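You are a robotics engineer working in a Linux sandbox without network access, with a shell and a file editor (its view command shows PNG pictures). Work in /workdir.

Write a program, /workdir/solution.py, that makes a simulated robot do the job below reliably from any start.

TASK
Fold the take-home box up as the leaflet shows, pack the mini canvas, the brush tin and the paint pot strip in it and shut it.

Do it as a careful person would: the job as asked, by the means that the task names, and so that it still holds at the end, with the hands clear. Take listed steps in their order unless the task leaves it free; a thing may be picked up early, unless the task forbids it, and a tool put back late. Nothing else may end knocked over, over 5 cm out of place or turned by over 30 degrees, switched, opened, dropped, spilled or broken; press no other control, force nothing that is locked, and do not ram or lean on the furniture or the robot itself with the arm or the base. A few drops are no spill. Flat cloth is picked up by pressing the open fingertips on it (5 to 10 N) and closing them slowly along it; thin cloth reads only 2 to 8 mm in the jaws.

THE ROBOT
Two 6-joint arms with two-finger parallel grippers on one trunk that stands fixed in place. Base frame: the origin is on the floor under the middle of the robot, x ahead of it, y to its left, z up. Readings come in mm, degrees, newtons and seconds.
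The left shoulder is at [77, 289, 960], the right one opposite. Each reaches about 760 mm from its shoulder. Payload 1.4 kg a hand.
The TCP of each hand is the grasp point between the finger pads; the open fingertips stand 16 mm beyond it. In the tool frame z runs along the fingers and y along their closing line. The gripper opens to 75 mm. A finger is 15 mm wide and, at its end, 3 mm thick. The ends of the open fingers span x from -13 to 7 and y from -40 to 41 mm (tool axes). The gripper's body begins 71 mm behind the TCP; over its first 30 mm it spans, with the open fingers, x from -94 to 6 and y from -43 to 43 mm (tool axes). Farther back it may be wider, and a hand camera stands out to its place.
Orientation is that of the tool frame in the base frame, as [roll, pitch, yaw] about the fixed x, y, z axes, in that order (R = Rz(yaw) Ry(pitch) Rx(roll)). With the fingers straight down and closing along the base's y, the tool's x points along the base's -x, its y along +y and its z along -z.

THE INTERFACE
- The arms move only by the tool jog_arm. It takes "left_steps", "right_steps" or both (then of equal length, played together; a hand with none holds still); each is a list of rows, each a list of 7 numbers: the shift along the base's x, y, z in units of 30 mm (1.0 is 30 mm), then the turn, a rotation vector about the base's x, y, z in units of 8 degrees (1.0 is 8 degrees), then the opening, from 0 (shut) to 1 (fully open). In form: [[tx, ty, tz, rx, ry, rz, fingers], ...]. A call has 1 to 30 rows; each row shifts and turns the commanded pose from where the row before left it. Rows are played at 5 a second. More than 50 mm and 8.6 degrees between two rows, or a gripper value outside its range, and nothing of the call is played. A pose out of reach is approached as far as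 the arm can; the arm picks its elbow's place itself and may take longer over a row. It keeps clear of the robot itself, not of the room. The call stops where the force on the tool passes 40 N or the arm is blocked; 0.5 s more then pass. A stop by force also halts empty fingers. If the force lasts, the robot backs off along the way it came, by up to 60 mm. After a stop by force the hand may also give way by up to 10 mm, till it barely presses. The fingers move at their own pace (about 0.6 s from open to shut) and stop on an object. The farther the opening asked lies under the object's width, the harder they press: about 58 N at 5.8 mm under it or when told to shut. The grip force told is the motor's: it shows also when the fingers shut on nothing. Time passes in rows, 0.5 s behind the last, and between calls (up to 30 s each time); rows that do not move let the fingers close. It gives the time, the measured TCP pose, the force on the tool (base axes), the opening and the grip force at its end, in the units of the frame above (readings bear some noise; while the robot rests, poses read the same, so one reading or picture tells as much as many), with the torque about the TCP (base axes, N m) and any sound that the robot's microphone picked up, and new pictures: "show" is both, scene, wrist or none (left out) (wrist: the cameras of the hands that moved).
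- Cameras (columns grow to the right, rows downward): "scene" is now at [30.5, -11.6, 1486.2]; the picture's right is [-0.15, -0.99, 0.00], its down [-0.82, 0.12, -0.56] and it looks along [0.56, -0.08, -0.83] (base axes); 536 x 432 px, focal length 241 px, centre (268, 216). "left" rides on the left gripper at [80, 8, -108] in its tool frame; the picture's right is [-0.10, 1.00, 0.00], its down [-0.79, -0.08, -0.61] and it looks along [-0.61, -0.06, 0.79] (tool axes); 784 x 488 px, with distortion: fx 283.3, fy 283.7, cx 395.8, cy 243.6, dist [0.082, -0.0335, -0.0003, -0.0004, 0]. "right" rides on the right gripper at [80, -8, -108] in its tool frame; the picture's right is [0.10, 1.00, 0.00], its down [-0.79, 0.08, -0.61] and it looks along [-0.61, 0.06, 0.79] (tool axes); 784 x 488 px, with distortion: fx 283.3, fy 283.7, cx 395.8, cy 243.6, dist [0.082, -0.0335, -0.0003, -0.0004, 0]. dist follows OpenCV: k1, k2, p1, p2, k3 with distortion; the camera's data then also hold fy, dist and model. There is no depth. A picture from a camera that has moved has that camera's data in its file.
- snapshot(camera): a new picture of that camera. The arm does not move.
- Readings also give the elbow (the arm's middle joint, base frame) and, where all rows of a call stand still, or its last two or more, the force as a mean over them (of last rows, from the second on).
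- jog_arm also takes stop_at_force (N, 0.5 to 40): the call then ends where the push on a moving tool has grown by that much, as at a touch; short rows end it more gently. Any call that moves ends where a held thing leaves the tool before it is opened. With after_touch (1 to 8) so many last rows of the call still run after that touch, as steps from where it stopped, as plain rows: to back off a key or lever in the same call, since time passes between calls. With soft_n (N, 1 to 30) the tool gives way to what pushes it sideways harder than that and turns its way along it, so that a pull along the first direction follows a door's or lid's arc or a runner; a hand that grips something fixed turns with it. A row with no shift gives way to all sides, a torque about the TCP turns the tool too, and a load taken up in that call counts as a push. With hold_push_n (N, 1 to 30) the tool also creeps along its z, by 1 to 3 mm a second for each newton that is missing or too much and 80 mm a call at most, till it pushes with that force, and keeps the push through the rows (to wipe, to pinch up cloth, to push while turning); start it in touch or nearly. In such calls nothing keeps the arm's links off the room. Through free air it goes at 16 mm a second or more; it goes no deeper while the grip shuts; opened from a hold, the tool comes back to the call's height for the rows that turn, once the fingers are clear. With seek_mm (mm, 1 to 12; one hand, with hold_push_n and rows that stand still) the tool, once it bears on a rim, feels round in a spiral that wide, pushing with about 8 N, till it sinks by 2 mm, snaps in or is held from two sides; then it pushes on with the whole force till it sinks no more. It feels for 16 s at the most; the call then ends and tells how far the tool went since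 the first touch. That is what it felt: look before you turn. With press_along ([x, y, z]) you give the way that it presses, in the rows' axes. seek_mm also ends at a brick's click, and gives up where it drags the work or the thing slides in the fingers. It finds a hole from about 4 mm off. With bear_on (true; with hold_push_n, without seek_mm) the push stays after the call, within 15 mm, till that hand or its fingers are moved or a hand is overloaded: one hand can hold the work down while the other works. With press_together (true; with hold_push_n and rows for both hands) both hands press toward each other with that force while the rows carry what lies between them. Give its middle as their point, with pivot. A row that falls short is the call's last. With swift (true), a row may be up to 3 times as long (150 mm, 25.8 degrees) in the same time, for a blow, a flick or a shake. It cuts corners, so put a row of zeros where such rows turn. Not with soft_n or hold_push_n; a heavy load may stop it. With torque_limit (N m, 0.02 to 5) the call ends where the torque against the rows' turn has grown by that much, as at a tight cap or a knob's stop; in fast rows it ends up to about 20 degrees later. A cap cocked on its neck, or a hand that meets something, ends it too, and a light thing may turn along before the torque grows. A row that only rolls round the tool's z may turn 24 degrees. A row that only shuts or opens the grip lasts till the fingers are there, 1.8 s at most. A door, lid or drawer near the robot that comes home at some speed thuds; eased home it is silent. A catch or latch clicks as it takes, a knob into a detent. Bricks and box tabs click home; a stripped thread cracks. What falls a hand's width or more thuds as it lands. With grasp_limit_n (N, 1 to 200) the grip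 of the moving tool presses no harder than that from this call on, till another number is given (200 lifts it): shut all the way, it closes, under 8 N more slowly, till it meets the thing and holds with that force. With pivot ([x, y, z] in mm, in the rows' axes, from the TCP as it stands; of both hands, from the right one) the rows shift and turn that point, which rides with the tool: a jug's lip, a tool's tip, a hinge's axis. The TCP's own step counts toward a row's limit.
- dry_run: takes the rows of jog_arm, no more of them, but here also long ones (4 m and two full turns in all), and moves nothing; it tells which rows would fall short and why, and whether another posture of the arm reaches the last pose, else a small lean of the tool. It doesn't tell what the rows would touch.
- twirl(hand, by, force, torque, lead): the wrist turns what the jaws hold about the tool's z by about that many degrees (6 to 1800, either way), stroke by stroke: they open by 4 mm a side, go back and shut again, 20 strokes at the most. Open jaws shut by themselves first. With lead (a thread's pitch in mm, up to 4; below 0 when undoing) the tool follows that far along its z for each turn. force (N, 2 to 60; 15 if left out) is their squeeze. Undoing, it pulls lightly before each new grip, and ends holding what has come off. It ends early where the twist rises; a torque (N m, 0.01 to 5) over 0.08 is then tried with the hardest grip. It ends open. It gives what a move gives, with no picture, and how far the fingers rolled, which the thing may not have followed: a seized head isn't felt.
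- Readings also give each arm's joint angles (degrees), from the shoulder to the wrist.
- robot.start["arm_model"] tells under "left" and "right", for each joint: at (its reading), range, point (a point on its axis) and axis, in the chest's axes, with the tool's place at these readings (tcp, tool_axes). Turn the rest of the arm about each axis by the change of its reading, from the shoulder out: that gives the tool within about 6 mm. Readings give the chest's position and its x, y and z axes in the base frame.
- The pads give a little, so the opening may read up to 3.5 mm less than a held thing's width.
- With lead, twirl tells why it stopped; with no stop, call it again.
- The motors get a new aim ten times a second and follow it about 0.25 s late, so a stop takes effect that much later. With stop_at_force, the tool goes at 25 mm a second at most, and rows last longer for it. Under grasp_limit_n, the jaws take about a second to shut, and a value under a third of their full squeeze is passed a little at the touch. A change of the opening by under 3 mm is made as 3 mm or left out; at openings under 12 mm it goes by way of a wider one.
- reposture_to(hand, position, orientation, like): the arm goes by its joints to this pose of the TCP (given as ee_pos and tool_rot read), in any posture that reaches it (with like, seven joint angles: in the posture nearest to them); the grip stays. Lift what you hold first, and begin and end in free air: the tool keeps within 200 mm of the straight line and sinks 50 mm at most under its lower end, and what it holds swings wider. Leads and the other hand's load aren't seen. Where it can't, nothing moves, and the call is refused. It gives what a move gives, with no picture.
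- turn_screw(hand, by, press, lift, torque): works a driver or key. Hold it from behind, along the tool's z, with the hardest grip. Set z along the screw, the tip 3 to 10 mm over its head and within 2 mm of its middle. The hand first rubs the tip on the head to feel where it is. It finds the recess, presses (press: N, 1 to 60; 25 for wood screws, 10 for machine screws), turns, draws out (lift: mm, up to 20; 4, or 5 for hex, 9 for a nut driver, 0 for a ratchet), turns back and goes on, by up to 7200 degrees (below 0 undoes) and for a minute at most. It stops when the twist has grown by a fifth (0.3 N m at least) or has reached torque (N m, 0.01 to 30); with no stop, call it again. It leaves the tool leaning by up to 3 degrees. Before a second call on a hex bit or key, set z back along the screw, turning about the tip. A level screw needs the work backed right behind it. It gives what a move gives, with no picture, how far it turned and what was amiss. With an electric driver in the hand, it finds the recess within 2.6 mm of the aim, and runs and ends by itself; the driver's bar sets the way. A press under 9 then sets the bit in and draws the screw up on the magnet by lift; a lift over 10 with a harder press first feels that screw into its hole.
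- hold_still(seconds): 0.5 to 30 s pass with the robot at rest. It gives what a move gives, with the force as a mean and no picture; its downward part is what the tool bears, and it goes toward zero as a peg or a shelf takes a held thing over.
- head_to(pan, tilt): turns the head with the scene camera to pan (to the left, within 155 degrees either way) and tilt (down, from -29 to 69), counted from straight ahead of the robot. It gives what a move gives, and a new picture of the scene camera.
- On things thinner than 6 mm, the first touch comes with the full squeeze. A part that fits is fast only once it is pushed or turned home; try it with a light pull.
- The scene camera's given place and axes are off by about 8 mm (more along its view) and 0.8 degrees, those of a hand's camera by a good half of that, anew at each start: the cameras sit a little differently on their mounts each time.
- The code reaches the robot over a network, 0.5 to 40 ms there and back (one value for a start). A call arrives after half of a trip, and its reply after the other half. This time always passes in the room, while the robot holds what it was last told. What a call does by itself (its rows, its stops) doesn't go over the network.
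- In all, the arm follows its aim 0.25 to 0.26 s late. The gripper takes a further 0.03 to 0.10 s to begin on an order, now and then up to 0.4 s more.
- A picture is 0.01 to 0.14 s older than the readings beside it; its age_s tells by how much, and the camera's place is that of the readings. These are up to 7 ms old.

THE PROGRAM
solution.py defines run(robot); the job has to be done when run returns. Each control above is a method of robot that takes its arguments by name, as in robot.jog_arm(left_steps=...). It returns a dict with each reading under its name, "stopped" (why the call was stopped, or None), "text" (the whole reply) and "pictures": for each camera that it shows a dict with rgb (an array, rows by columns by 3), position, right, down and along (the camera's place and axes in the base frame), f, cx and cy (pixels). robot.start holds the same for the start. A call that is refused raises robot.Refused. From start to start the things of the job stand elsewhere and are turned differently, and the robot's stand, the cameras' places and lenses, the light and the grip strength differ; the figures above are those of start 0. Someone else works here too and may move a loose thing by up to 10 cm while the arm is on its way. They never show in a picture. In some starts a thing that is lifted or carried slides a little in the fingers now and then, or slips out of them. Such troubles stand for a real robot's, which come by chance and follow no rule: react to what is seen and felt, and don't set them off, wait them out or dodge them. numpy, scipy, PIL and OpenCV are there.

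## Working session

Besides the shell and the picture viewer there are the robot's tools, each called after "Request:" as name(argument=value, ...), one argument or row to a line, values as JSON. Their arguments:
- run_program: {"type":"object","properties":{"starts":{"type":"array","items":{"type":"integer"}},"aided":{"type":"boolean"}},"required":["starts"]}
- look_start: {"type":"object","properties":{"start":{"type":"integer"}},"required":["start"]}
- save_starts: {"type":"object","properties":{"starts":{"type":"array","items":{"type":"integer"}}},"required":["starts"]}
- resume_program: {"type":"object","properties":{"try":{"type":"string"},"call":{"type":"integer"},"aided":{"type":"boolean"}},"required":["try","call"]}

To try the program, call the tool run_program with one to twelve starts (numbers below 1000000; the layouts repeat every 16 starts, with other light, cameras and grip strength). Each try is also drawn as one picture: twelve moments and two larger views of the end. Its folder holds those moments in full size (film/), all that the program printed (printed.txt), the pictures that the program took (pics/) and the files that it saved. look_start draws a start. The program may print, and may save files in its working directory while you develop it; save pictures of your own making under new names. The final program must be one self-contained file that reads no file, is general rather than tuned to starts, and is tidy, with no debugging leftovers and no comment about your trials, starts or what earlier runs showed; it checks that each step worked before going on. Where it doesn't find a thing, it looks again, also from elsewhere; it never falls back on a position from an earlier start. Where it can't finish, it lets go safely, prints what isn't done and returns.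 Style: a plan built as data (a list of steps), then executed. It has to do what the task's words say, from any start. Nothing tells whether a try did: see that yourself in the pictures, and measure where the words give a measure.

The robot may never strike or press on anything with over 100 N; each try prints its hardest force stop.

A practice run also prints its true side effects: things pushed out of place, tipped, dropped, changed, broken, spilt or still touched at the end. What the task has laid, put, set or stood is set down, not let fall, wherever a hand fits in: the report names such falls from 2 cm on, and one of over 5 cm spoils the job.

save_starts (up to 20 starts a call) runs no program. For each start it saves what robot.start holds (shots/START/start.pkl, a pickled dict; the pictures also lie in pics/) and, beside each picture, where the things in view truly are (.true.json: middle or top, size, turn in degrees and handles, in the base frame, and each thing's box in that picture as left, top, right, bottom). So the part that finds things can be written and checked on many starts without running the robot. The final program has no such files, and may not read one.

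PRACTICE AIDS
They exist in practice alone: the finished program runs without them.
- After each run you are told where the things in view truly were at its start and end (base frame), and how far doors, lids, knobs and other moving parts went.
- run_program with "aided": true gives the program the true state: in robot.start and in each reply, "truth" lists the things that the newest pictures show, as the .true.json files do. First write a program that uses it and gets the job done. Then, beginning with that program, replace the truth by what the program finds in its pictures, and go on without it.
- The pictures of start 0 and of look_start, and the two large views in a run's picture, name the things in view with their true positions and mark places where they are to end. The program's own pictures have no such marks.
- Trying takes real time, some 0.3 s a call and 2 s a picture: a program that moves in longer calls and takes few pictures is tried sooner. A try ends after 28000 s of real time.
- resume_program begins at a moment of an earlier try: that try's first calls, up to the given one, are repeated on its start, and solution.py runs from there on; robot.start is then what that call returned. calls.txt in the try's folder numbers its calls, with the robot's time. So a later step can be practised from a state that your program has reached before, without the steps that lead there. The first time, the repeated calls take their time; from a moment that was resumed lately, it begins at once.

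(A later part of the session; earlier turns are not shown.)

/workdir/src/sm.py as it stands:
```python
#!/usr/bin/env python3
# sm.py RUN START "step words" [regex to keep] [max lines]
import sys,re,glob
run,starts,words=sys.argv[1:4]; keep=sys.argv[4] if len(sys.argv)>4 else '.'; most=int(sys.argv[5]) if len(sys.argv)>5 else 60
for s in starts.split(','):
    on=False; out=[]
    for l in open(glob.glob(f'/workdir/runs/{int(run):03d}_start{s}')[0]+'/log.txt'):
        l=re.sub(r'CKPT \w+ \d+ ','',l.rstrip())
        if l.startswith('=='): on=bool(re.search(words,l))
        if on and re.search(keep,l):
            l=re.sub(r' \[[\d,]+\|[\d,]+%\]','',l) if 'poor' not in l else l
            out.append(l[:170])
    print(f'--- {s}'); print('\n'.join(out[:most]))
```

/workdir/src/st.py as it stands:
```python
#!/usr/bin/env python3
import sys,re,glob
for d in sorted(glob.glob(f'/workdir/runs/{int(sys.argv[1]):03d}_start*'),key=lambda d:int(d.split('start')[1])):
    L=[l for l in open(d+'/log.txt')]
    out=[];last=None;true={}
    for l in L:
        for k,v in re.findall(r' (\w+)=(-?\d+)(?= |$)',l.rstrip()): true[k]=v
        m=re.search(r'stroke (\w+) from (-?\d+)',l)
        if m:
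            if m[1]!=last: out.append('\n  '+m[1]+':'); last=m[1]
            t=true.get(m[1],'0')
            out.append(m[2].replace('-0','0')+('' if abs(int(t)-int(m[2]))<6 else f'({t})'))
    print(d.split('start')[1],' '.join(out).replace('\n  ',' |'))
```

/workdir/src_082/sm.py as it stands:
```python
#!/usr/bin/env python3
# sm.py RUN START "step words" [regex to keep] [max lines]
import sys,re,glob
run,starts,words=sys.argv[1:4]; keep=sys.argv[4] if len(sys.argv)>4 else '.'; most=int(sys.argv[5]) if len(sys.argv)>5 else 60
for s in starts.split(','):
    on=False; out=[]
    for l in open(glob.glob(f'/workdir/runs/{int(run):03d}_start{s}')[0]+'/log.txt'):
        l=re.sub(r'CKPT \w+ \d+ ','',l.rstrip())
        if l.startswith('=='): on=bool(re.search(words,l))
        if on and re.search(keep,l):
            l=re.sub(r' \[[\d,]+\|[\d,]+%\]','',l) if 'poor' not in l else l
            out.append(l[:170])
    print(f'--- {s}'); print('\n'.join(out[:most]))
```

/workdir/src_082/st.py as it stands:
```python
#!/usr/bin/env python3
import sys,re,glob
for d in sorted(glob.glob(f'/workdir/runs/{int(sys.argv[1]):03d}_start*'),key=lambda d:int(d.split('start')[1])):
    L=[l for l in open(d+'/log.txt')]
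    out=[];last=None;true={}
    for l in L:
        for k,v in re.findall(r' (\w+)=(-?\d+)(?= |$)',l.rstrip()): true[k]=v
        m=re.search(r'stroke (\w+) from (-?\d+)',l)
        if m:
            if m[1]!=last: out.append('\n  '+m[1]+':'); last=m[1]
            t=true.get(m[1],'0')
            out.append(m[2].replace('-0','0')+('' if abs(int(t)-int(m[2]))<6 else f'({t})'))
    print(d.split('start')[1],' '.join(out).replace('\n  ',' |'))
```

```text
truly, parts that move: take-home box right back ear turns from 90 (shut) to 0 (open) degrees: 0 at the start, -5.6 to 161.2 on the way, 92 at the end; take-home box right side turns from 90 (shut) to 0 (open) degrees: 0 at the start, 0 to 137.4 on the way, 26.7 at the end; take-home box back wall turns from 90 (shut) to 0 (open) degrees: -0 at the start, -2 to 1.9 on the way, 0.1 at the end; take-home box right front ear turns from 90 (shut) to 0 (open) degrees: -0 at the start, -5.6 to 158.1 on the way, 119.9 at the end; take-home box right lid wing turns from 90 (shut) to 0 (open) degrees: 0 at the start, 0 to 0.1 on the way, 0 at the end; take-home box lid turns from 90 (shut) to 0 (open) degrees: 0 at the start, -0.9 to 1.1 on the way, -0 at the end; take-home box front wall turns from 90 (shut) to 0 (open) degrees: -0 at the start, -5.6 to 137.7 on the way, 95.4 at the end; take-home box wall top turns from 90 (shut) to 0 (open) degrees: -0 at the start, -0.3 to 69.6 on the way, 42.9 at the end
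FAILED fold the far wing up: SystemError('time cap') ['fold the front wall up'] t=1501

start 19: the program ran to its end; ended at 1321 s after 903 calls; force stops 1, the hardest at 40 N; side effects: none; picture: runs/083_start19/film.png
truly, at the start (base frame, mm): take-home box middle [417.0, -124.0, 731.0], turned 177.0 degrees; mini canvas middle [399.0, 162.0, 738.0], turned -160.0 degrees; take-home box inside top [417.0, -126.0, 733.0], turned 177.0 degrees; brush tin middle [417.0, 246.0, 738.0], turned 3.0 degrees; paint pot strip middle [281.0, 88.0, 739.0], turned -134.0 degrees; take-home box right side middle [304.0, -118.0, 731.0], turned to 0.0 degrees (shut 90.0, open 0.0); take-home box right front ear middle [311.0, 0.0, 731.0], turned to -0.0 degrees (shut 90.0, open 0.0); take-home box front wall middle [423.0, -6.0, 731.0], turned to -0.0 degrees (shut 90.0, open 0.0); take-home box right back ear middle [298.0, -235.0, 731.0], turned to 0.0 degrees (shut 90.0, open 0.0); take-home box wall top middle [425.0, 24.0, 731.0], turned to -0.0 degrees (shut 90.0, open 0.0); take-home box back wall middle [411.0, -242.0, 731.0], turned to -0.0 degrees (shut 90.0, open 0.0); take-home box inner wall middle [427.0, 54.0, 731.0], turned to -0.0 degrees (shut 90.0, open 0.0); take-home box left side middle [530.0, -130.0, 731.0], turned to 0.0 degrees (shut 90.0, open 0.0); take-home box left front ear middle [536.0, -12.0, 731.0], turned to -0.0 degrees (shut 90.0, open 0.0); take-home box left back ear middle [524.0, -247.0, 731.0], turned to 0.0 degrees (shut 90.0, open 0.0); take-home box right lid wing middle [302.0, -353.0, 731.0], turned to 0.0 degrees (shut 90.0, open 0.0)
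truly, at the end (base frame, mm): take-home box middle [388.0, -206.0, 732.0], turned 175.0 degrees; mini canvas middle [399.0, 162.0, 738.0], turned -160.0 degrees; take-home box inside top [388.0, -208.0, 733.0], turned 175.0 degrees; brush tin middle [417.0, 246.0, 738.0], turned 3.0 degrees; paint pot strip middle [292.0, 173.0, 739.0], turned -136.0 degrees; take-home box right back ear middle [307.0, -285.0, 769.0], turned to 93.8 degrees (shut 90.0, open 0.0); take-home box right side middle [289.0, -196.0, 755.0], turned to 62.0 degrees (shut 90.0, open 0.0); take-home box left back ear middle [448.0, -298.0, 767.0], turned to 93.3 degrees (shut 90.0, open 0.0); take-home box back wall middle [376.0, -324.0, 732.0], turned to -0.0 degrees (shut 90.0, open 0.0); take-home box right front ear middle [319.0, -125.0, 767.0], turned to 118.4 degrees (shut 90.0, open 0.0); take-home box left side middle [483.0, -215.0, 756.0], turned to 68.8 degrees (shut 90.0, open 0.0); take-home box left front ear middle [467.0, -140.0, 765.0], turned to 121.0 degrees (shut 90.0, open 0.0); take-home box inner wall middle [398.0, -103.0, 759.0], turned to 98.8 degrees (shut 90.0, open 0.0); take-home box wall top middle [400.0, -82.0, 775.0], turned to 74.9 degrees (shut 90.0, open 0.0); take-home box right lid wing middle [280.0, -431.0, 752.0], turned to 79.8 degrees (shut 90.0, open 0.0); take-home box front wall middle [398.0, -97.0, 752.0], turned to 49.4 degrees (shut 90.0, open 0.0)
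truly, parts that move: take-home box right side turns from 90 (shut) to 0 (open) degrees: 0 at the start, 0 to 128 on the way, 62 at the end; take-home box right front ear turns from 90 (shut) to 0 (open) degrees: -0 at the start, -0.1 to 164.8 on the way, 118.4 at the end; take-home box front wall turns from 90 (shut) to 0 (open) degrees: -0 at the start, -4.7 to 108.7 on the way, 49.4 at the end; take-home box right back ear turns from 90 (shut) to 0 (open) degrees: 0 at the start, -0.7 to 163 on the way, 93.8 at the end; take-home box wall top turns from 90 (shut) to 0 (open) degrees: -0 at the start, -0.3 to 88.9 on the way, 74.9 at the end; take-home box back wall turns from 90 (shut) to 0 (open) degrees: -0 at the start, -1.7 to 2.2 on the way, -0 at the end; take-home box inner wall turns from 90 (shut) to 0 (open) degrees: -0 at the start, -0 to 106.8 on the way, 98.8 at the end; take-home box left side turns from 90 (shut) to 0 (open) degrees: 0 at the start, -0.3 to 136.5 on the way, 68.8 at the end
END ['fold the front wall up'] t=1321

start 20: the program ran to its end; ended at 409 s after 292 calls; force stops 0; side effects: kit box on the floor; picture: runs/083_start20/film.png
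truly, at the start (base frame, mm): take-home box middle [376.0, -212.0, 731.0], turned -176.0 degrees; mini canvas middle [424.0, 209.0, 738.0], turned 112.0 degrees; take-home box inside top [376.0, -214.0, 733.0], turned -176.0 degrees; brush tin middle [545.0, 243.0, 738.0], turned 159.0 degrees; paint pot strip middle [394.0, 104.0, 739.0], turned -175.0 degrees; take-home box right front ear middle [256.0, -102.0, 731.0], turned to -0.0 degrees (shut 90.0, open 0.0); take-home box front wall middle [369.0, -94.0, 731.0], turned to -0.0 degrees (shut 90.0, open 0.0); take-home box wall top middle [367.0, -64.0, 731.0], turned to -0.0 degrees (shut 90.0, open 0.0); take-home box right side middle [263.0, -219.0, 731.0], turned to -0.0 degrees (shut 90.0, open 0.0); take-home box inner wall middle [365.0, -35.0, 731.0], turned to -0.0 degrees (shut 90.0, open 0.0); take-home box left front ear middle [481.0, -88.0, 731.0], turned to -0.0 degrees (shut 90.0, open 0.0); take-home box left side middle [489.0, -205.0, 731.0], turned to 0.0 degrees (shut 90.0, open 0.0); take-home box right back ear middle [271.0, -336.0, 731.0], turned to 0.0 degrees (shut 90.0, open 0.0); take-home box back wall middle [383.0, -330.0, 731.0], turned to -0.0 degrees (shut 90.0, open 0.0); take-home box left back ear middle [496.0, -322.0, 731.0], turned to 0.0 degrees (shut 90.0, open 0.0); take-home box right lid wing middle [288.0, -453.0, 731.0], turned to 0.0 degrees (shut 90.0, open 0.0)
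truly, at the end (base frame, mm): take-home box middle [101.0, -405.0, 2.0], turned -56.0 degrees; mini canvas middle [424.0, 209.0, 738.0], turned 112.0 degrees; take-home box inside top [99.0, -406.0, 0.0], turned -56.0 degrees; brush tin middle [545.0, 243.0, 738.0], turned 159.0 degrees; paint pot strip middle [333.0, 143.0, 739.0], turned -173.0 degrees; box leaflet middle [714.0, -16.0, 863.0], turned -91.0 degrees
truly, parts that move: take-home box right front ear turns from 90 (shut) to 0 (open) degrees: -0 at the start, -0 to -0 on the way, -0 at the end; take-home box front wall turns from 90 (shut) to 0 (open) degrees: -0 at the start, -0 to 0.2 on the way, 0 at the end; take-home box wall top turns from 90 (shut) to 0 (open) degrees: -0 at the start, -0 to -0 on the way, 0 at the end; take-home box right side turns from 90 (shut) to 0 (open) degrees: -0 at the start, -0 to 0.1 on the way, 0.1 at the end; take-home box inner wall turns from 90 (shut) to 0 (open) degrees: -0 at the start, -0 to -0 on the way, -0 at the end; take-home box left front ear turns from 90 (shut) to 0 (open) degrees: -0 at the start, -0 to 0.1 on the way, 0.1 at the end; take-home box left side turns from 90 (shut) to 0 (open) degrees: 0 at the start, -0.3 to 0.3 on the way, -0.3 at the end; take-home box right back ear turns from 90 (shut) to 0 (open) degrees: 0 at the start, 0 to 0.2 on the way, 0.1 at the end
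FAILED fold the far side up: Trouble(Trouble('the box has moved')) [] t=405

start 21: the program ran to its end; ended at 1372 s after 965 calls; force stops 2, the hardest at 40 N; side effects: none; picture: runs/083_start21/film.png
truly, at the start (base frame, mm): take-home box middle [397.0, -160.0, 731.0], turned -178.0 degrees; mini canvas middle [491.0, 243.0, 738.0], turned 142.0 degrees; take-home box inside top [397.0, -162.0, 733.0], turned -178.0 degrees; brush tin middle [503.0, 65.0, 738.0], turned -46.0 degrees; paint pot strip middle [343.0, 131.0, 739.0], turned -107.0 degrees; take-home box back wall middle [402.0, -278.0, 731.0], turned to -0.0 degrees (shut 90.0, open 0.0); take-home box right side middle [284.0, -165.0, 731.0], turned to 0.0 degrees (shut 90.0, open 0.0); take-home box right back ear middle [289.0, -282.0, 731.0], turned to 0.0 degrees (shut 90.0, open 0.0); take-home box left side middle [510.0, -155.0, 731.0], turned to 0.0 degrees (shut 90.0, open 0.0); take-home box front wall middle [392.0, -42.0, 731.0], turned to -0.0 degrees (shut 90.0, open 0.0); take-home box inner wall middle [390.0, 17.0, 731.0], turned to -0.0 degrees (shut 90.0, open 0.0); take-home box left back ear middle [515.0, -273.0, 731.0], turned to 0.0 degrees (shut 90.0, open 0.0); take-home box right front ear middle [280.0, -47.0, 731.0], turned to -0.0 degrees (shut 90.0, open 0.0); take-home box wall top middle [391.0, -12.0, 731.0], turned to -0.0 degrees (shut 90.0, open 0.0); take-home box left front ear middle [505.0, -38.0, 731.0], turned to -0.0 degrees (shut 90.0, open 0.0); take-home box lid middle [407.0, -391.0, 731.0], turned to 0.0 degrees (shut 90.0, open 0.0)
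truly, at the end (base frame, mm): take-home box middle [394.0, -195.0, 732.0], turned -178.0 degrees; mini canvas middle [491.0, 243.0, 738.0], turned 142.0 degrees; take-home box inside top [394.0, -197.0, 733.0], turned -178.0 degrees; brush tin middle [446.0, 175.0, 738.0], turned -46.0 degrees; paint pot strip middle [346.0, 185.0, 739.0], turned -107.0 degrees; take-home box right back ear middle [326.0, -283.0, 768.0], turned to 94.1 degrees (shut 90.0, open 0.0); take-home box right side middle [296.0, -198.0, 756.0], turned to 65.1 degrees (shut 90.0, open 0.0); take-home box left back ear middle [467.0, -279.0, 767.0], turned to 93.4 degrees (shut 90.0, open 0.0); take-home box inner wall middle [390.0, -84.0, 806.0], turned to 17.3 degrees (shut 90.0, open 0.0); take-home box back wall middle [398.0, -313.0, 732.0], turned to -0.0 degrees (shut 90.0, open 0.0); take-home box right front ear middle [320.0, -107.0, 768.0], turned to 85.0 degrees (shut 90.0, open 0.0); take-home box left side middle [491.0, -191.0, 756.0], turned to 67.1 degrees (shut 90.0, open 0.0); take-home box wall top middle [390.0, -73.0, 778.0], turned to 41.5 degrees (shut 90.0, open 0.0); take-home box right lid wing middle [324.0, -432.0, 752.0], turned to 98.7 degrees (shut 90.0, open 0.0); take-home box front wall middle [390.0, -88.0, 753.0], turned to 54.8 degrees (shut 90.0, open 0.0); take-home box left front ear middle [461.0, -103.0, 767.0], turned to 88.4 degrees (shut 90.0, open 0.0)
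truly, parts that move: take-home box back wall turns from 90 (shut) to 0 (open) degrees: -0 at the start, -1.4 to 2.2 on the way, -0 at the end; take-home box right side turns from 90 (shut) to 0 (open) degrees: 0 at the start, 0 to 134.7 on the way, 65.1 at the end; take-home box right back ear turns from 90 (shut) to 0 (open) degrees: 0 at the start, -0.9 to 162.7 on the way, 94.1 at the end; take-home box left side turns from 90 (shut) to 0 (open) degrees: 0 at the start, -0.2 to 131.7 on the way, 67.1 at the end; take-home box front wall turns from 90 (shut) to 0 (open) degrees: -0 at the start, -1.5 to 106.4 on the way, 54.8 at the end; take-home box inner wall turns from 90 (shut) to 0 (open) degrees: -0 at the start, -0 to 40.3 on the way, 17.3 at the end; take-home box left back ear turns from 90 (shut) to 0 (open) degrees: 0 at the start, -1.2 to 161.8 on the way, 93.4 at the end; take-home box right front ear turns from 90 (shut) to 0 (open) degrees: -0 at the start, -0.9 to 146.3 on the way, 85 at the end
END ['fold the front wall up'] t=1372

start 22: the program ran to its end; ended at 525 s after 359 calls; force stops 3, the hardest at 40 N; side effects: none; picture: runs/083_start22/film.png
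truly, at the start (base frame, mm): take-home box middle [351.0, -124.0, 731.0], turned 152.0 degrees; mini canvas middle [306.0, 176.0, 738.0], turned 157.0 degrees; take-home box inside top [350.0, -126.0, 733.0], turned 152.0 degrees; brush tin middle [402.0, 156.0, 738.0], turned 76.0 degrees; paint pot strip middle [472.0, 198.0, 739.0], turned -101.0 degrees; take-home box right side middle [252.0, -70.0, 731.0], turned to -0.0 degrees (shut 90.0, open 0.0); take-home box right front ear middle [308.0, 33.0, 731.0], turned to -0.0 degrees (shut 90.0, open 0.0); take-home box right back ear middle [196.0, -174.0, 731.0], turned to 0.0 degrees (shut 90.0, open 0.0); take-home box back wall middle [295.0, -228.0, 731.0], turned to -0.0 degrees (shut 90.0, open 0.0); take-home box inner wall middle [436.0, 32.0, 731.0], turned to -0.0 degrees (shut 90.0, open 0.0); take-home box wall top middle [422.0, 6.0, 731.0], turned to -0.0 degrees (shut 90.0, open 0.0); take-home box front wall middle [407.0, -20.0, 731.0], turned to -0.0 degrees (shut 90.0, open 0.0); take-home box left side middle [451.0, -178.0, 731.0], turned to -0.0 degrees (shut 90.0, open 0.0); take-home box right lid wing middle [149.0, -282.0, 731.0], turned to 0.0 degrees (shut 90.0, open 0.0); take-home box left back ear middle [395.0, -281.0, 731.0], turned to 0.0 degrees (shut 90.0, open 0.0); take-home box lid middle [241.0, -328.0, 731.0], turned to -0.0 degrees (shut 90.0, open 0.0)
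truly, at the end (base frame, mm): take-home box middle [398.0, -163.0, 731.0], turned 178.0 degrees; mini canvas middle [306.0, 176.0, 738.0], turned 157.0 degrees; take-home box inside top [398.0, -165.0, 733.0], turned 178.0 degrees; brush tin middle [407.0, 194.0, 738.0], turned 74.0 degrees; paint pot strip middle [472.0, 198.0, 739.0], turned -101.0 degrees; take-home box back wall middle [394.0, -281.0, 732.0], turned to 0.0 degrees (shut 90.0, open 0.0); take-home box right back ear middle [281.0, -276.0, 732.0], turned to 0.4 degrees (shut 90.0, open 0.0); take-home box left back ear middle [487.0, -284.0, 757.0], turned to -0.5 degrees (shut 90.0, open 0.0); take-home box right side middle [285.0, -158.0, 732.0], turned to 0.0 degrees (shut 90.0, open 0.0); take-home box left side middle [492.0, -167.0, 757.0], turned to 74.6 degrees (shut 90.0, open 0.0); take-home box lid middle [389.0, -394.0, 732.0], turned to -0.0 degrees (shut 90.0, open 0.0); take-home box right lid wing middle [286.0, -393.0, 732.0], turned to 0.4 degrees (shut 90.0, open 0.0); take-home box front wall middle [403.0, -45.0, 732.0], turned to 0.3 degrees (shut 90.0, open 0.0); take-home box left lid wing middle [492.0, -401.0, 732.0], turned to 0.2 degrees (shut 90.0, open 0.0); take-home box right front ear middle [290.0, -41.0, 732.0], turned to 0.4 degrees (shut 90.0, open 0.0); take-home box left front ear middle [497.0, -49.0, 757.0], turned to -0.5 degrees (shut 90.0, open 0.0)
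truly, parts that move: take-home box right side turns from 90 (shut) to 0 (open) degrees: -0 at the start, -0 to 0.9 on the way, 0 at the end; take-home box right front ear turns from 90 (shut) to 0 (open) degrees: -0 at the start, -0 to 0.5 on the way, 0.4 at the end; take-home box right back ear turns from 90 (shut) to 0 (open) degrees: 0 at the start, 0 to 0.4 on the way, 0.4 at the end; take-home box back wall turns from 90 (shut) to 0 (open) degrees: -0 at the start, -0 to 0.3 on the way, 0 at the end; take-home box inner wall turns from 90 (shut) to 0 (open) degrees: -0 at the start, -0 to 0.4 on the way, 0.1 at the end; take-home box wall top turns from 90 (shut) to 0 (open) degrees: -0 at the start, -0.3 to 0.5 on the way, -0.1 at the end; take-home box front wall turns from 90 (shut) to 0 (open) degrees: -0 at the start, -0.2 to 0.6 on the way, 0.3 at the end; take-home box left side turns from 90 (shut) to 0 (open) degrees: -0 at the start, -0 to 132.5 on the way, 74.6 at the end
FAILED fold the near side up: Trouble(Trouble('the box is not where it was')) [] t=524

start 23: the program ran to its end; ended at 1240 s after 838 calls; force stops 7, the hardest at 52 N; side effects: none; picture: runs/083_start23/film.png
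truly, at the start (base frame, mm): take-home box middle [386.0, -205.0, 731.0], turned -168.0 degrees; mini canvas middle [400.0, 185.0, 738.0], turned -24.0 degrees; take-home box inside top [386.0, -206.0, 733.0], turned -168.0 degrees; brush tin middle [494.0, 116.0, 738.0], turned -85.0 degrees; paint pot strip middle [319.0, 74.0, 739.0], turned -110.0 degrees; take-home box right front ear middle [251.0, -113.0, 731.0], turned to -0.0 degrees (shut 90.0, open 0.0); take-home box inner wall middle [350.0, -31.0, 731.0], turned to -0.0 degrees (shut 90.0, open 0.0); take-home box front wall middle [362.0, -89.0, 731.0], turned to -0.0 degrees (shut 90.0, open 0.0); take-home box wall top middle [356.0, -60.0, 731.0], turned to -0.0 degrees (shut 90.0, open 0.0); take-home box right side middle [275.0, -228.0, 731.0], turned to -0.0 degrees (shut 90.0, open 0.0); take-home box left front ear middle [473.0, -66.0, 731.0], turned to -0.0 degrees (shut 90.0, open 0.0); box leaflet middle [691.0, 83.0, 863.0], turned -88.0 degrees; take-home box right back ear middle [299.0, -343.0, 731.0], turned to 0.0 degrees (shut 90.0, open 0.0); take-home box left side middle [497.0, -182.0, 731.0], turned to 0.0 degrees (shut 90.0, open 0.0); take-home box back wall middle [410.0, -320.0, 731.0], turned to -0.0 degrees (shut 90.0, open 0.0); take-home box left back ear middle [521.0, -297.0, 731.0], turned to 0.0 degrees (shut 90.0, open 0.0)
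truly, at the end (base frame, mm): take-home box middle [338.0, -143.0, 732.0], turned -176.0 degrees; mini canvas middle [400.0, 185.0, 738.0], turned -24.0 degrees; take-home box inside top [338.0, -144.0, 733.0], turned -176.0 degrees; brush tin middle [345.0, 260.0, 738.0], turned -112.0 degrees; paint pot strip middle [349.0, 149.0, 739.0], turned -21.0 degrees; take-home box right back ear middle [281.0, -233.0, 764.0], turned to 94.3 degrees (shut 90.0, open 0.0); take-home box right side middle [246.0, -150.0, 757.0], turned to 77.1 degrees (shut 90.0, open 0.0); take-home box left back ear middle [409.0, -225.0, 764.0], turned to 91.7 degrees (shut 90.0, open 0.0); take-home box inner wall middle [330.0, -37.0, 803.0], turned to 34.9 degrees (shut 90.0, open 0.0); take-home box back wall middle [347.0, -261.0, 732.0], turned to -0.0 degrees (shut 90.0, open 0.0); take-home box right front ear middle [267.0, -57.0, 764.0], turned to 85.2 degrees (shut 90.0, open 0.0); take-home box wall top middle [329.0, -22.0, 779.0], turned to 35.2 degrees (shut 90.0, open 0.0); take-home box left side middle [431.0, -135.0, 757.0], turned to 75.9 degrees (shut 90.0, open 0.0); take-home box front wall middle [330.0, -36.0, 754.0], turned to 55.7 degrees (shut 90.0, open 0.0); take-home box left front ear middle [395.0, -50.0, 764.0], turned to 90.1 degrees (shut 90.0, open 0.0); take-home box right lid wing middle [254.0, -385.0, 732.0], turned to 0.6 degrees (shut 90.0, open 0.0)
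truly, parts that move: take-home box right front ear turns from 90 (shut) to 0 (open) degrees: -0 at the start, -7.9 to 145.7 on the way, 85.2 at the end; take-home box inner wall turns from 90 (shut) to 0 (open) degrees: -0 at the start, -0 to 65.9 on the way, 34.9 at the end; take-home box front wall turns from 90 (shut) to 0 (open) degrees: -0 at the start, -3.7 to 104 on the way, 55.7 at the end; take-home box wall top turns from 90 (shut) to 0 (open) degrees: -0 at the start, -0.3 to 66.8 on the way, 35.2 at the end; take-home box right side turns from 90 (shut) to 0 (open) degrees: -0 at the start, -0 to 140 on the way, 77.1 at the end; take-home box left front ear turns from 90 (shut) to 0 (open) degrees: -0 at the start, -4.1 to 156.7 on the way, 90.1 at the end; take-home box right back ear turns from 90 (shut) to 0 (open) degrees: 0 at the start, -8.1 to 163.5 on the way, 94.3 at the end; take-home box left side turns from 90 (shut) to 0 (open) degrees: 0 at the start, -0.3 to 136.6 on the way, 75.9 at the end
FAILED fold the far wing in: Trouble('it did not come out right') ['fold the front wall up'] t=1240

start 25: the program ran to its end; ended at 534 s after 347 calls; force stops 3, the hardest at 49 N; side effects: kit box on the floor; picture: runs/083_start25/film.png
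truly, at the start (base frame, mm): take-home box middle [443.0, -136.0, 731.0], turned -171.0 degrees; mini canvas middle [403.0, 215.0, 738.0], turned 66.0 degrees; take-home box inside top [444.0, -137.0, 733.0], turned -171.0 degrees; brush tin middle [552.0, 249.0, 738.0], turned 57.0 degrees; paint pot strip middle [486.0, 120.0, 739.0], turned 19.0 degrees; take-home box right side middle [332.0, -153.0, 731.0], turned to -0.0 degrees (shut 90.0, open 0.0); take-home box right front ear middle [314.0, -37.0, 731.0], turned to -0.0 degrees (shut 90.0, open 0.0); take-home box front wall middle [425.0, -19.0, 731.0], turned to -0.0 degrees (shut 90.0, open 0.0); take-home box wall top middle [421.0, 11.0, 731.0], turned to -0.0 degrees (shut 90.0, open 0.0); take-home box inner wall middle [416.0, 40.0, 731.0], turned to -0.0 degrees (shut 90.0, open 0.0); take-home box right back ear middle [350.0, -269.0, 731.0], turned to 0.0 degrees (shut 90.0, open 0.0); take-home box back wall middle [461.0, -253.0, 731.0], turned to -0.0 degrees (shut 90.0, open 0.0); take-home box left side middle [555.0, -118.0, 731.0], turned to 0.0 degrees (shut 90.0, open 0.0); take-home box left front ear middle [537.0, -2.0, 731.0], turned to -0.0 degrees (shut 90.0, open 0.0); take-home box left back ear middle [573.0, -235.0, 731.0], turned to 0.0 degrees (shut 90.0, open 0.0); take-home box right lid wing middle [378.0, -383.0, 731.0], turned to 0.0 degrees (shut 90.0, open 0.0)
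truly, at the end (base frame, mm): take-home box middle [176.0, -375.0, 27.0], turned -59.0 degrees; mini canvas middle [403.0, 215.0, 738.0], turned 66.0 degrees; take-home box inside top [174.0, -376.0, 25.0], turned -59.0 degrees; brush tin middle [552.0, 249.0, 738.0], turned 57.0 degrees; paint pot strip middle [470.0, 147.0, 739.0], turned 21.0 degrees
truly, parts that move: take-home box right side turns from 90 (shut) to 0 (open) degrees: -0 at the start, -0 to 0.1 on the way, 0 at the end; take-home box right front ear turns from 90 (shut) to 0 (open) degrees: -0 at the start, -0 to -0 on the way, -0 at the end; take-home box front wall turns from 90 (shut) to 0 (open) degrees: -0 at the start, -0.1 to 0.6 on the way, 0.1 at the end; take-home box wall top turns from 90 (shut) to 0 (open) degrees: -0 at the start, -0.2 to 0.2 on the way, -0.2 at the end; take-home box inner wall turns from 90 (shut) to 0 (open) degrees: -0 at the start, -0 to 0.4 on the way, 0.2 at the end; take-home box right back ear turns from 90 (shut) to 0 (open) degrees: 0 at the start, 0 to 0.3 on the way, 0.2 at the end; take-home box back wall turns from 90 (shut) to 0 (open) degrees: -0 at the start, -0.1 to 0.3 on the way, -0 at the end; take-home box left side turns from 90 (shut) to 0 (open) degrees: 0 at the start, 0 to 128.8 on the way, 73.6 at the end
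FAILED fold the near side up: Trouble(Trouble('the box has moved')) [] t=530

start 26: the program ran to its end; ended at 1340 s after 945 calls; force stops 4, the hardest at 40 N; side effects: none; picture: runs/083_start26/film.png
truly, at the start (base frame, mm): take-home box middle [346.0, -82.0, 731.0], turned -173.0 degrees; mini canvas middle [264.0, 315.0, 738.0], turned 123.0 degrees; take-home box inside top [346.0, -84.0, 733.0], turned -173.0 degrees; brush tin middle [402.0, 279.0, 738.0], turned 113.0 degrees; paint pot strip middle [403.0, 147.0, 739.0], turned 165.0 degrees; take-home box right side middle [234.0, -96.0, 731.0], turned to 0.0 degrees (shut 90.0, open 0.0); take-home box right front ear middle [219.0, 21.0, 731.0], turned to -0.0 degrees (shut 90.0, open 0.0); take-home box front wall middle [331.0, 35.0, 731.0], turned to -0.0 degrees (shut 90.0, open 0.0); take-home box inner wall middle [324.0, 94.0, 731.0], turned to -0.0 degrees (shut 90.0, open 0.0); take-home box wall top middle [328.0, 65.0, 731.0], turned to -0.0 degrees (shut 90.0, open 0.0); take-home box right back ear middle [248.0, -213.0, 731.0], turned to 0.0 degrees (shut 90.0, open 0.0); take-home box back wall middle [360.0, -199.0, 731.0], turned to -0.0 degrees (shut 90.0, open 0.0); take-home box left side middle [458.0, -68.0, 731.0], turned to 0.0 degrees (shut 90.0, open 0.0); take-home box left front ear middle [444.0, 49.0, 731.0], turned to -0.0 degrees (shut 90.0, open 0.0); take-home box left back ear middle [473.0, -185.0, 731.0], turned to 0.0 degrees (shut 90.0, open 0.0); take-home box right lid wing middle [273.0, -328.0, 731.0], turned to 0.0 degrees (shut 90.0, open 0.0)
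truly, at the end (base frame, mm): take-home box middle [391.0, -205.0, 732.0], turned -175.0 degrees; mini canvas middle [264.0, 315.0, 738.0], turned 123.0 degrees; take-home box inside top [391.0, -207.0, 733.0], turned -175.0 degrees; brush tin middle [402.0, 279.0, 738.0], turned 113.0 degrees; paint pot strip middle [335.0, 103.0, 739.0], turned 164.0 degrees; take-home box right back ear middle [331.0, -298.0, 767.0], turned to 94.0 degrees (shut 90.0, open 0.0); take-home box right side middle [296.0, -214.0, 756.0], turned to 69.0 degrees (shut 90.0, open 0.0); take-home box left back ear middle [465.0, -288.0, 765.0], turned to 87.5 degrees (shut 90.0, open 0.0); take-home box inner wall middle [381.0, -102.0, 798.0], turned to 42.9 degrees (shut 90.0, open 0.0); take-home box back wall middle [402.0, -323.0, 732.0], turned to -0.0 degrees (shut 90.0, open 0.0); take-home box right front ear middle [315.0, -123.0, 767.0], turned to 87.7 degrees (shut 90.0, open 0.0); take-home box left side middle [485.0, -197.0, 757.0], turned to 73.6 degrees (shut 90.0, open 0.0); take-home box right lid wing middle [335.0, -446.0, 752.0], turned to 99.2 degrees (shut 90.0, open 0.0); take-home box wall top middle [380.0, -83.0, 777.0], turned to 41.9 degrees (shut 90.0, open 0.0); take-home box front wall middle [381.0, -98.0, 753.0], turned to 52.9 degrees (shut 90.0, open 0.0); take-home box left front ear middle [448.0, -110.0, 765.0], turned to 87.5 degrees (shut 90.0, open 0.0)
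truly, parts that move: take-home box right side turns from 90 (shut) to 0 (open) degrees: 0 at the start, 0 to 128.9 on the way, 69 at the end; take-home box right front ear turns from 90 (shut) to 0 (open) degrees: -0 at the start, -0 to 150.5 on the way, 87.7 at the end; take-home box front wall turns from 90 (shut) to 0 (open) degrees: -0 at the start, -3.5 to 102.2 on the way, 52.9 at the end; take-home box inner wall turns from 90 (shut) to 0 (open) degrees: -0 at the start, -0 to 89 on the way, 42.9 at the end; take-home box wall top turns from 90 (shut) to 0 (open) degrees: -0 at the start, -0.3 to 78.6 on the way, 41.9 at the end; take-home box right back ear turns from 90 (shut) to 0 (open) degrees: 0 at the start, 0 to 162.2 on the way, 94 at the end; take-home box back wall turns from 90 (shut) to 0 (open) degrees: -0 at the start, -0.8 to 1.9 on the way, -0 at the end; take-home box left side turns from 90 (shut) to 0 (open) degrees: 0 at the start, 0 to 143.7 on the way, 73.6 at the end
END ['fold the front wall up'] t=1340

start 27: the program ran to its end; ended at 1496 s after 1011 calls; force stops 6, the hardest at 48 N; side effects: none; picture: runs/083_start27/film.png
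truly, at the start (base frame, mm): take-home box middle [405.0, -307.0, 731.0], turned -167.0 degrees; mini canvas middle [482.0, 162.0, 738.0], turned 135.0 degrees; take-home box inside top [405.0, -308.0, 733.0], turned -167.0 degrees; brush tin middle [512.0, 32.0, 738.0], turned -72.0 degrees; paint pot strip middle [395.0, -15.0, 739.0], turned 152.0 degrees; take-home box right front ear middle [269.0, -217.0, 731.0], turned to -0.0 degrees (shut 90.0, open 0.0); take-home box front wall middle [379.0, -191.0, 731.0], turned to -0.0 degrees (shut 90.0, open 0.0); take-home box wall top middle [373.0, -162.0, 731.0], turned to -0.0 degrees (shut 90.0, open 0.0); take-home box right side middle [295.0, -331.0, 731.0], turned to 0.0 degrees (shut 90.0, open 0.0); take-home box inner wall middle [366.0, -133.0, 731.0], turned to -0.0 degrees (shut 90.0, open 0.0); take-home box left front ear middle [490.0, -168.0, 731.0], turned to -0.0 degrees (shut 90.0, open 0.0); take-home box left side middle [516.0, -282.0, 731.0], turned to 0.0 degrees (shut 90.0, open 0.0); take-home box right back ear middle [320.0, -446.0, 731.0], turned to 0.0 degrees (shut 90.0, open 0.0); take-home box back wall middle [431.0, -422.0, 731.0], turned to -0.0 degrees (shut 90.0, open 0.0); take-home box left back ear middle [541.0, -397.0, 731.0], turned to 0.0 degrees (shut 90.0, open 0.0); take-home box right lid wing middle [356.0, -558.0, 731.0], turned to 0.0 degrees (shut 90.0, open 0.0)
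truly, at the end (base frame, mm): take-home box middle [354.0, -155.0, 732.0], turned -175.0 degrees; mini canvas middle [482.0, 162.0, 738.0], turned 135.0 degrees; take-home box inside top [354.0, -157.0, 733.0], turned -175.0 degrees; brush tin middle [383.0, 191.0, 738.0], turned -73.0 degrees; paint pot strip middle [314.0, 189.0, 739.0], turned 105.0 degrees; take-home box right back ear middle [289.0, -248.0, 769.0], turned to 92.6 degrees (shut 90.0, open 0.0); take-home box right side middle [255.0, -164.0, 755.0], turned to 62.1 degrees (shut 90.0, open 0.0); take-home box left back ear middle [433.0, -234.0, 768.0], turned to 94.4 degrees (shut 90.0, open 0.0); take-home box inner wall middle [344.0, -45.0, 809.0], turned to 3.1 degrees (shut 90.0, open 0.0); take-home box back wall middle [364.0, -273.0, 732.0], turned to -0.0 degrees (shut 90.0, open 0.0); take-home box right front ear middle [273.0, -72.0, 769.0], turned to 87.1 degrees (shut 90.0, open 0.0); take-home box wall top middle [343.0, -38.0, 781.0], turned to 41.2 degrees (shut 90.0, open 0.0); take-home box left side middle [451.0, -146.0, 755.0], turned to 64.0 degrees (shut 90.0, open 0.0); take-home box front wall middle [344.0, -51.0, 755.0], turned to 60.1 degrees (shut 90.0, open 0.0); take-home box left front ear middle [417.0, -61.0, 768.0], turned to 90.6 degrees (shut 90.0, open 0.0); take-home box lid middle [374.0, -385.0, 731.0], turned to 0.0 degrees (shut 90.0, open 0.0)
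truly, parts that move: take-home box right front ear turns from 90 (shut) to 0 (open) degrees: -0 at the start, -0 to 148.5 on the way, 87.1 at the end; take-home box front wall turns from 90 (shut) to 0 (open) degrees: -0 at the start, -2.8 to 109.5 on the way, 60.1 at the end; take-home box wall top turns from 90 (shut) to 0 (open) degrees: -0 at the start, -0.3 to 74.8 on the way, 41.2 at the end; take-home box right side turns from 90 (shut) to 0 (open) degrees: 0 at the start, 0 to 130.6 on the way, 62.1 at the end; take-home box inner wall turns from 90 (shut) to 0 (open) degrees: -0 at the start, -0 to 16 on the way, 3.1 at the end; take-home box left front ear turns from 90 (shut) to 0 (open) degrees: -0 at the start, -1.3 to 154.5 on the way, 90.6 at the end; take-home box left side turns from 90 (shut) to 0 (open) degrees: 0 at the start, -0.1 to 128.4 on the way, 64 at the end; take-home box right back ear turns from 90 (shut) to 0 (open) degrees: 0 at the start, -1.3 to 162.4 on the way, 92.6 at the end
FAILED fold the far wing up: Trouble(Trouble('the box is not where it was')) ['fold the front wall up'] t=1496

start 28: the program ran to its end; ended at 432 s after 302 calls; force stops 0; side effects: none; picture: runs/083_start28/film.png
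truly, at the start (base frame, mm): take-home box middle [424.0, -148.0, 731.0], turned 147.0 degrees; mini canvas middle [427.0, 238.0, 738.0], turned -179.0 degrees; take-home box inside top [423.0, -150.0, 733.0], turned 147.0 degrees; brush tin middle [333.0, 307.0, 738.0], turned -171.0 degrees; paint pot strip middle [515.0, 136.0, 739.0], turned 48.0 degrees; take-home box right side middle [329.0, -86.0, 731.0], turned to 0.0 degrees (shut 90.0, open 0.0); take-home box right back ear middle [265.0, -185.0, 731.0], turned to 0.0 degrees (shut 90.0, open 0.0); take-home box right front ear middle [394.0, 12.0, 731.0], turned to -0.0 degrees (shut 90.0, open 0.0); take-home box back wall middle [359.0, -247.0, 731.0], turned to -0.0 degrees (shut 90.0, open 0.0); take-home box front wall middle [489.0, -49.0, 731.0], turned to -0.0 degrees (shut 90.0, open 0.0); take-home box wall top middle [505.0, -24.0, 731.0], turned to -0.0 degrees (shut 90.0, open 0.0); take-home box inner wall middle [521.0, 0.0, 731.0], turned to -0.0 degrees (shut 90.0, open 0.0); take-home box right lid wing middle [209.0, -288.0, 731.0], turned to 0.0 degrees (shut 90.0, open 0.0); take-home box left side middle [519.0, -210.0, 731.0], turned to -0.0 degrees (shut 90.0, open 0.0); take-home box lid middle [297.0, -342.0, 731.0], turned to -0.0 degrees (shut 90.0, open 0.0); take-home box left back ear middle [454.0, -309.0, 731.0], turned to 0.0 degrees (shut 90.0, open 0.0)
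truly, at the end (base frame, mm): take-home box middle [351.0, -164.0, 732.0], turned 171.0 degrees; mini canvas middle [427.0, 238.0, 738.0], turned -179.0 degrees; take-home box inside top [351.0, -166.0, 733.0], turned 171.0 degrees; brush tin middle [333.0, 307.0, 738.0], turned -171.0 degrees; paint pot strip middle [505.0, 183.0, 739.0], turned 45.0 degrees; take-home box back wall middle [332.0, -281.0, 731.0], turned to 0.0 degrees (shut 90.0, open 0.0); take-home box right back ear middle [221.0, -262.0, 732.0], turned to -0.0 degrees (shut 90.0, open 0.0); take-home box right side middle [240.0, -146.0, 732.0], turned to 0.0 degrees (shut 90.0, open 0.0); take-home box lid middle [313.0, -392.0, 731.0], turned to -0.0 degrees (shut 90.0, open 0.0); take-home box left back ear middle [444.0, -299.0, 732.0], turned to 0.0 degrees (shut 90.0, open 0.0); take-home box right lid wing middle [211.0, -379.0, 731.0], turned to -0.0 degrees (shut 90.0, open 0.0); take-home box left side middle [463.0, -183.0, 732.0], turned to 0.1 degrees (shut 90.0, open 0.0); take-home box front wall middle [370.0, -47.0, 732.0], turned to -0.0 degrees (shut 90.0, open 0.0); take-home box right front ear middle [259.0, -30.0, 732.0], turned to 0.1 degrees (shut 90.0, open 0.0); take-home box left lid wing middle [414.0, -413.0, 732.0], turned to 0.2 degrees (shut 90.0, open 0.0); take-home box wall top middle [375.0, -18.0, 732.0], turned to -0.1 degrees (shut 90.0, open 0.0)
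truly, parts that move: take-home box right side turns from 90 (shut) to 0 (open) degrees: 0 at the start, 0 to 0 on the way, 0 at the end; take-home box right back ear turns from 90 (shut) to 0 (open) degrees: 0 at the start, 0 to 0 on the way, -0 at the end; take-home box right front ear turns from 90 (shut) to 0 (open) degrees: -0 at the start, -0 to 0.1 on the way, 0.1 at the end; take-home box back wall turns from 90 (shut) to 0 (open) degrees: -0 at the start, -0 to -0 on the way, 0 at the end; take-home box front wall turns from 90 (shut) to 0 (open) degrees: -0 at the start, -0.1 to -0 on the way, -0 at the end; take-home box wall top turns from 90 (shut) to 0 (open) degrees: -0 at the start, -0.3 to 0.2 on the way, -0.1 at the end; take-home box inner wall turns from 90 (shut) to 0 (open) degrees: -0 at the start, -0 to 0.4 on the way, 0.1 at the end; take-home box right lid wing turns from 90 (shut) to 0 (open) degrees: 0 at the start, 0 to 0 on the way, -0 at the end
FAILED lay the blank straight: Trouble(Trouble('the box does not slide to its place')) [] t=432
```

```bash
cd /workdir/src; python3 st.py 83 | cut -c1-260; python3 sm.py 83 21,27,23 "front wall up" "." 24 | cut -c1-190
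```

```text
16 
17  |sideF: 0 -2 -2  |sideN: 0  |flap: -1  |wingF: 1 5 20(61) 75  |wingN: 0 75
18  |sideF: -1 -1 -2 -2  |sideN: 0 65  |flap: -1  |wingF: 1
19  |sideF: 0 -2 -2 -2  |sideN: 0  |flap: -1  |wingF: 1 80  |wingN: 0
20  |sideF: 0 -1 -1 -1
21  |sideF: 0  |sideN: 0  |flap: -1  |wingF: 1 77(83)  |wingN: 0 7(0) 7(0) 7(0) 78
22  |sideF: 0  |sideN: 0 0 0 0 1
23  |sideF: 0  |sideN: 0  |flap: -1  |wingF: 7(0) 1 82 75 48(25)
25  |sideF: 0 -1  |sideN: 0 0 0 0
26  |sideF: 0  |sideN: 0 1 2  |flap: -2  |wingF: 1 74  |wingN: 1 77
27  |sideF: 0 -1 66  |sideN: 0 4 3  |flap: -2  |wingF: 1 1(77) 3(77) -1(77) 2(76)
28 
--- 21
== fold the front wall up and roll it over  t=580
360 aim r -0.2,0.1,0.1,-0.5,-1.7,-0.6
363 hold r 21,21,2 e=3,1,-2/-0,-0,0 F=-2,0,25 g=0.0/39 sideF=73
385 up l 19,-96,47 e=1,1,1/0,-0,-0 F=0,-4,-2 g=0.0/35 sideN=75 sideF=72 fearN=90 fearF=92 front=85 top=40
387 open l 22,-73,66 e=4,5,4/1,0,-1 F=-0,-6,-2 g=59.5/1 fearN=104 fearF=105 front=94 top=38
390 curl 60 x=[-0.4 -2.2  0.3] l 21,-69,60 e=3,6,3/1,0,-1 F=3,-4,2 g=56.6/1 fearN=110 fearF=110 top=46
393 curl 75 x=[-0.5 -3.9  1.1] l 19,-68,52 e=1,4,-0/1,0,-1 F=4,-2,4 g=53.8/2 sideN=78 sideF=77 fearN=116 fearF=118 top=60 inner=7
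396 curl 90 x=[-1.  -3.5 -0.7] l 20,-69,53 e=2,2,6/1,-1,-1 F=3,-3,11 g=50.2/2 sideN=80 sideF=79 fearN=119 fearF=121 top=63 inner=11
399 curl 100 x=[-1.7 -2.9 -3.6] l 20,-68,53 e=2,3,10/2,-2,-0 F=3,-5,18 g=47.4/1 sideN=81 sideF=80 fearN=121 fearF=122 inner=14
402 curl 110 x=[-1.9 -1.7 -6.3] l 21,-68,54 e=2,4,14/2,-2,-0 F=3,-6,23 g=44.5/1 sideF=82 top=64 inner=16
405 curl 120 x=[-1.6 -0.5 -7.3] l 21,-67,54 e=3,5,18/3,-2,0 F=3,-8,24 g=41.3/0 sideN=83 fearN=123 fearF=124 inner=18
408 curl 130 x=[-1.3 -0.2 -7.9] l 21,-67,55 e=3,7,22/3,-1,0 F=-0,-5,26 g=38.7/2 sideF=84 inner=21
411 curl 145 x=[-1.1 -0.2 -8.7] l 21,-69,54 e=3,9,27/3,-1,0 F=3,-6,23 g=35.8/23 sideN=85 top=61 inner=28
414 curl 160 x=[-0.8  0.  -9.6] l 20,-72,54 e=2,10,33/3,-0,0 F=-1,-1,23 g=25.0/8 front=92 top=69 inner=18
418 low l 20,-71,54 e=2,9,36/3,-0,0 F=-0,-3,28 g=25.0/8 sideF=85 top=70 inner=17
429 look off=1.9,-2.8,-0.1 sideN:89/76 sideF:76/73 fearN:91/84 top:47/42 inner:5/12 sideN=76 sideF=73 fearN=84 fearF=86 front=54 top=42 inner=12 box=379,-160,731,179,0
431 look off=1.6,-2.9,-0.0 sideN:88/76 fearN:91/84 top:48/42 inner:5/12
433 aim r -0.2,0.6,0.2,0.5,-1.6,-0.2
443 look off=1.2,-3.4,-0.4 sideN:87/76 fearN:90/84 top:48/42 inner:5/12 front=52 box=375,-147,731,180,0
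445 aim r 0.0,0.4,0.1,0.5,-2.6,0.3
449 hold r 23,20,2 e=5,-0,-2/0,-1,0 F=-0,2,25 g=0.0/39
451 aim l 0.2,0.6,0.1,-0.1,-1.9,-1.7
467 up l 17,-98,48 e=-1,-1,1/0,0,0 F=1,-3,1 g=0.0/40 fearN=90 fearF=92 front=84 top=40
469 open l 20,-72,63 e=2,4,4/1,0,-1 F=0,-7,-2 g=57.6/2 sideN=75 fearN=108 fearF=107 front=94 top=37
--- 27
== fold the front wall up and roll it over  t=987
636 aim r -0.0,-0.4,-0.2,-0.6,-0.0,-0.8
639 hold r 17,20,-0 e=-1,0,-4/-0,0,0 F=-1,0,22 g=0.0/38
660 up l 22,-102,34 e=4,-4,-12/-2,-1,1 F=-0,-2,-3 g=0.0/41 fearN=84 front=73
662 open l 15,-72,69 e=-3,6,8/2,2,-0 F=0,-6,-2 g=59.6/2 fearN=106 fearF=106 front=94 top=38
665 curl 60 x=[ 0.  -2.1 -0.2] l 17,-67,64 e=-1,8,7/2,1,-0 F=-0,-3,3 g=56.8/2 sideN=73 sideF=73 fearN=110 fearF=111 top=43
668 curl 75 x=[ 0.4 -4.   0.5] l 14,-66,55 e=-3,6,3/1,1,0 F=2,-2,5 g=53.2/1 sideN=76 sideF=76 fearN=118 fearF=118 front=95 top=56 inner=7
671 curl 90 x=[ 0.5 -3.4 -1.9] l 16,-68,55 e=-3,4,9/2,0,-0 F=-2,-1,13 g=49.6/2 sideN=78 sideF=78 fearN=123 fearF=122 top=60 inner=11
674 curl 100 x=[ 0.5 -2.4 -5.8] l 16,-67,56 e=-2,4,13/2,-1,0 F=1,-6,20 g=46.8/2 sideN=79 sideF=79 fearN=124 fearF=124 top=61 inner=13
677 curl 110 x=[ 0.2 -0.7 -7.3] l 17,-66,57 e=-1,5,17/3,-1,0 F=-0,-8,23 g=43.8/0 fearN=126 fearF=126 top=62 inner=15
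680 curl 120 x=[ 0.   0.2 -8.1] l 17,-66,58 e=-1,7,22/3,-1,-0 F=-0,-7,24 g=40.4/0 sideN=81 sideF=81 fearN=127 fearF=127 top=64
683 curl 130 x=[-0.   0.1 -8.6] l 17,-66,58 e=-1,9,26/3,-0,0 F=-0,-6,22 g=37.2/0 inner=16
686 curl 145 x=[-0.  -0.3 -9.3] l 17,-65,58 e=-1,12,32/4,-0,0 F=-0,-5,22 g=31.0/0 sideF=82 fearN=131 fearF=129 top=68 inner=13
689 curl 160 x=[-0.2 -0.8 -9.9] l 18,-63,58 e=-0,17,36/5,0,0 F=-1,-1,23 g=24.6/4 sideN=82 front=94 top=73 inner=8
693 low l 17,-64,57 e=-1,16,39/5,0,0 F=-0,-2,26 g=24.6/4 fearF=131 top=74 inner=7
704 look off=1.4,-1.7,0.4 sideN:87/75 top:50/42 inner:122/4 sideN=75 sideF=75 fearN=84 fearF=86 front=55 top=42 inner=4 box=369,-179,731,185,0
706 look off=1.3,-2.1,0.4 sideN:85/75 top:51/42 inner:122/4
708 aim r 0.4,-0.0,0.2,0.2,-0.7,0.3
718 look off=1.6,-3.4,0.0 sideN:84/75 front:57/51 top:52/42 inner:121/4 front=51 box=366,-151,731,186,0
720 aim r 0.5,0.6,0.0,0.8,-2.1,2.6
723 hold r 22,21,2 e=4,1,-2/0,-1,0 F=-1,1,22 g=0.0/41
725 aim l 0.4,0.3,0.2,0.2,-0.8,0.3
740 up l 19,-99,45 e=1,-2,-1/-0,-0,0 F=1,-3,2 g=0.0/41 fearN=87 fearF=87 front=82
742 open l 18,-91,44 e=-1,-5,25/0,-1,0 F=2,-13,10 g=14.8/0 sideN=66 sideF=69 fearN=145 fearF=154 front=106 top=37
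--- 23
== fold the front wall up and roll it over  t=599
364 aim r -0.9,-0.0,-0.2,-0.0,0.3,0.7
367 hold r 23,20,3 e=4,0,-1/0,-1,-0 F=-1,-0,24 g=0.0/42
388 up l 22,-103,29 e=4,-6,-16/-3,-1,1 F=0,-1,-4 g=0.0/43 sideN=80 front=66 box=337,-162,731,181,0
390 open l 18,-71,63 e=-0,7,2/1,1,-0 F=-0,-4,-3 g=60.0/1 sideN=76 sideF=73 fearN=109 fearF=105 front=94
393 curl 60 x=[-0.2 -3.3  1. ] l 18,-67,60 e=0,7,3/1,1,-0 F=1,-2,-0 g=57.0/0 fearN=114 fearF=110 top=44 inner=3
396 curl 75 x=[ 0.1 -5.   1.7] l 15,-68,53 e=-3,4,2/1,1,0 F=-1,3,2 g=53.2/1 sideF=76 fearF=114 top=57 inner=8
399 curl 90 x=[ 0.1 -4.6 -0.2] l 16,-67,53 e=-2,4,6/1,0,-0 F=-1,-2,12 g=49.5/2 sideN=79 sideF=79 fearN=118 fearF=119 top=60 inner=13
402 curl 100 x=[ 0.2 -4.1 -3.2] l 16,-67,53 e=-2,4,10/2,-0,-0 F=1,-3,18 g=46.8/2 sideN=81 sideF=80 fearN=119 fearF=120 top=61 inner=17
405 curl 110 x=[ 0.2 -2.7 -6.1] l 16,-66,54 e=-2,6,14/2,-1,-0 F=-2,-4,23 g=43.8/0 top=58 inner=24
408 curl 120 x=[ 0.1 -1.2 -7.4] l 16,-65,53 e=-2,7,17/2,-0,0 F=0,-6,23 g=41.2/3 sideN=82 sideF=82 top=56 inner=31
411 curl 130 x=[ 0.1 -0.5 -8.2] l 17,-66,54 e=-1,9,22/2,-0,0 F=-0,-4,24 g=39.2/5 front=93 top=51 inner=38
414 curl 145 x=[ 0.1 -0.3 -9. ] l 17,-67,53 e=-2,11,27/3,-1,0 F=-0,-5,24 g=35.8/24 sideN=84 sideF=84 top=46 inner=47
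417 curl 160 x=[-0.  -0.2 -9.7] l 17,-69,53 e=-1,12,31/3,-0,0 F=0,-4,22 g=30.5/38 fearN=117 fearF=118 top=31 inner=66
421 low l 17,-71,53 e=-1,9,35/3,-0,0 F=0,-5,27 g=29.8/21 top=33
432 look off=0.8,-2.4,0.8 bearN:98/95 top:49/36 inner:121/35 wingF:8/0 sideN=81 sideF=78 fearN=84 fearF=86 front=52 top=36 inner=35 box=337,-166,732,181,0
434 look off=1.9,-2.2,0.6 fearN:91/84 top:49/36 inner:120/35 wingF:8/0
436 aim r -0.5,0.0,0.1,-0.6,-0.5,-0.4
447 unexplained inner 120 front=49 box=341,-146,731,181,0
447 look off=2.7,-2.0,0.8 fearN:90/84 top:48/36 inner:100/35 wingF:8/0
449 aim r -0.6,-0.3,-0.2,-0.1,-0.2,0.2
452 hold r 25,20,3 e=7,-0,-1/0,-1,0 F=-1,2,24 g=0.0/30
454 aim l 0.3,0.3,0.0,3.8,1.0,1.4
471 up l 18,-99,46 e=-0,-2,-1/-0,-1,0 F=2,-4,1 g=0.0/45 fearN=88 fearF=88 front=83
```

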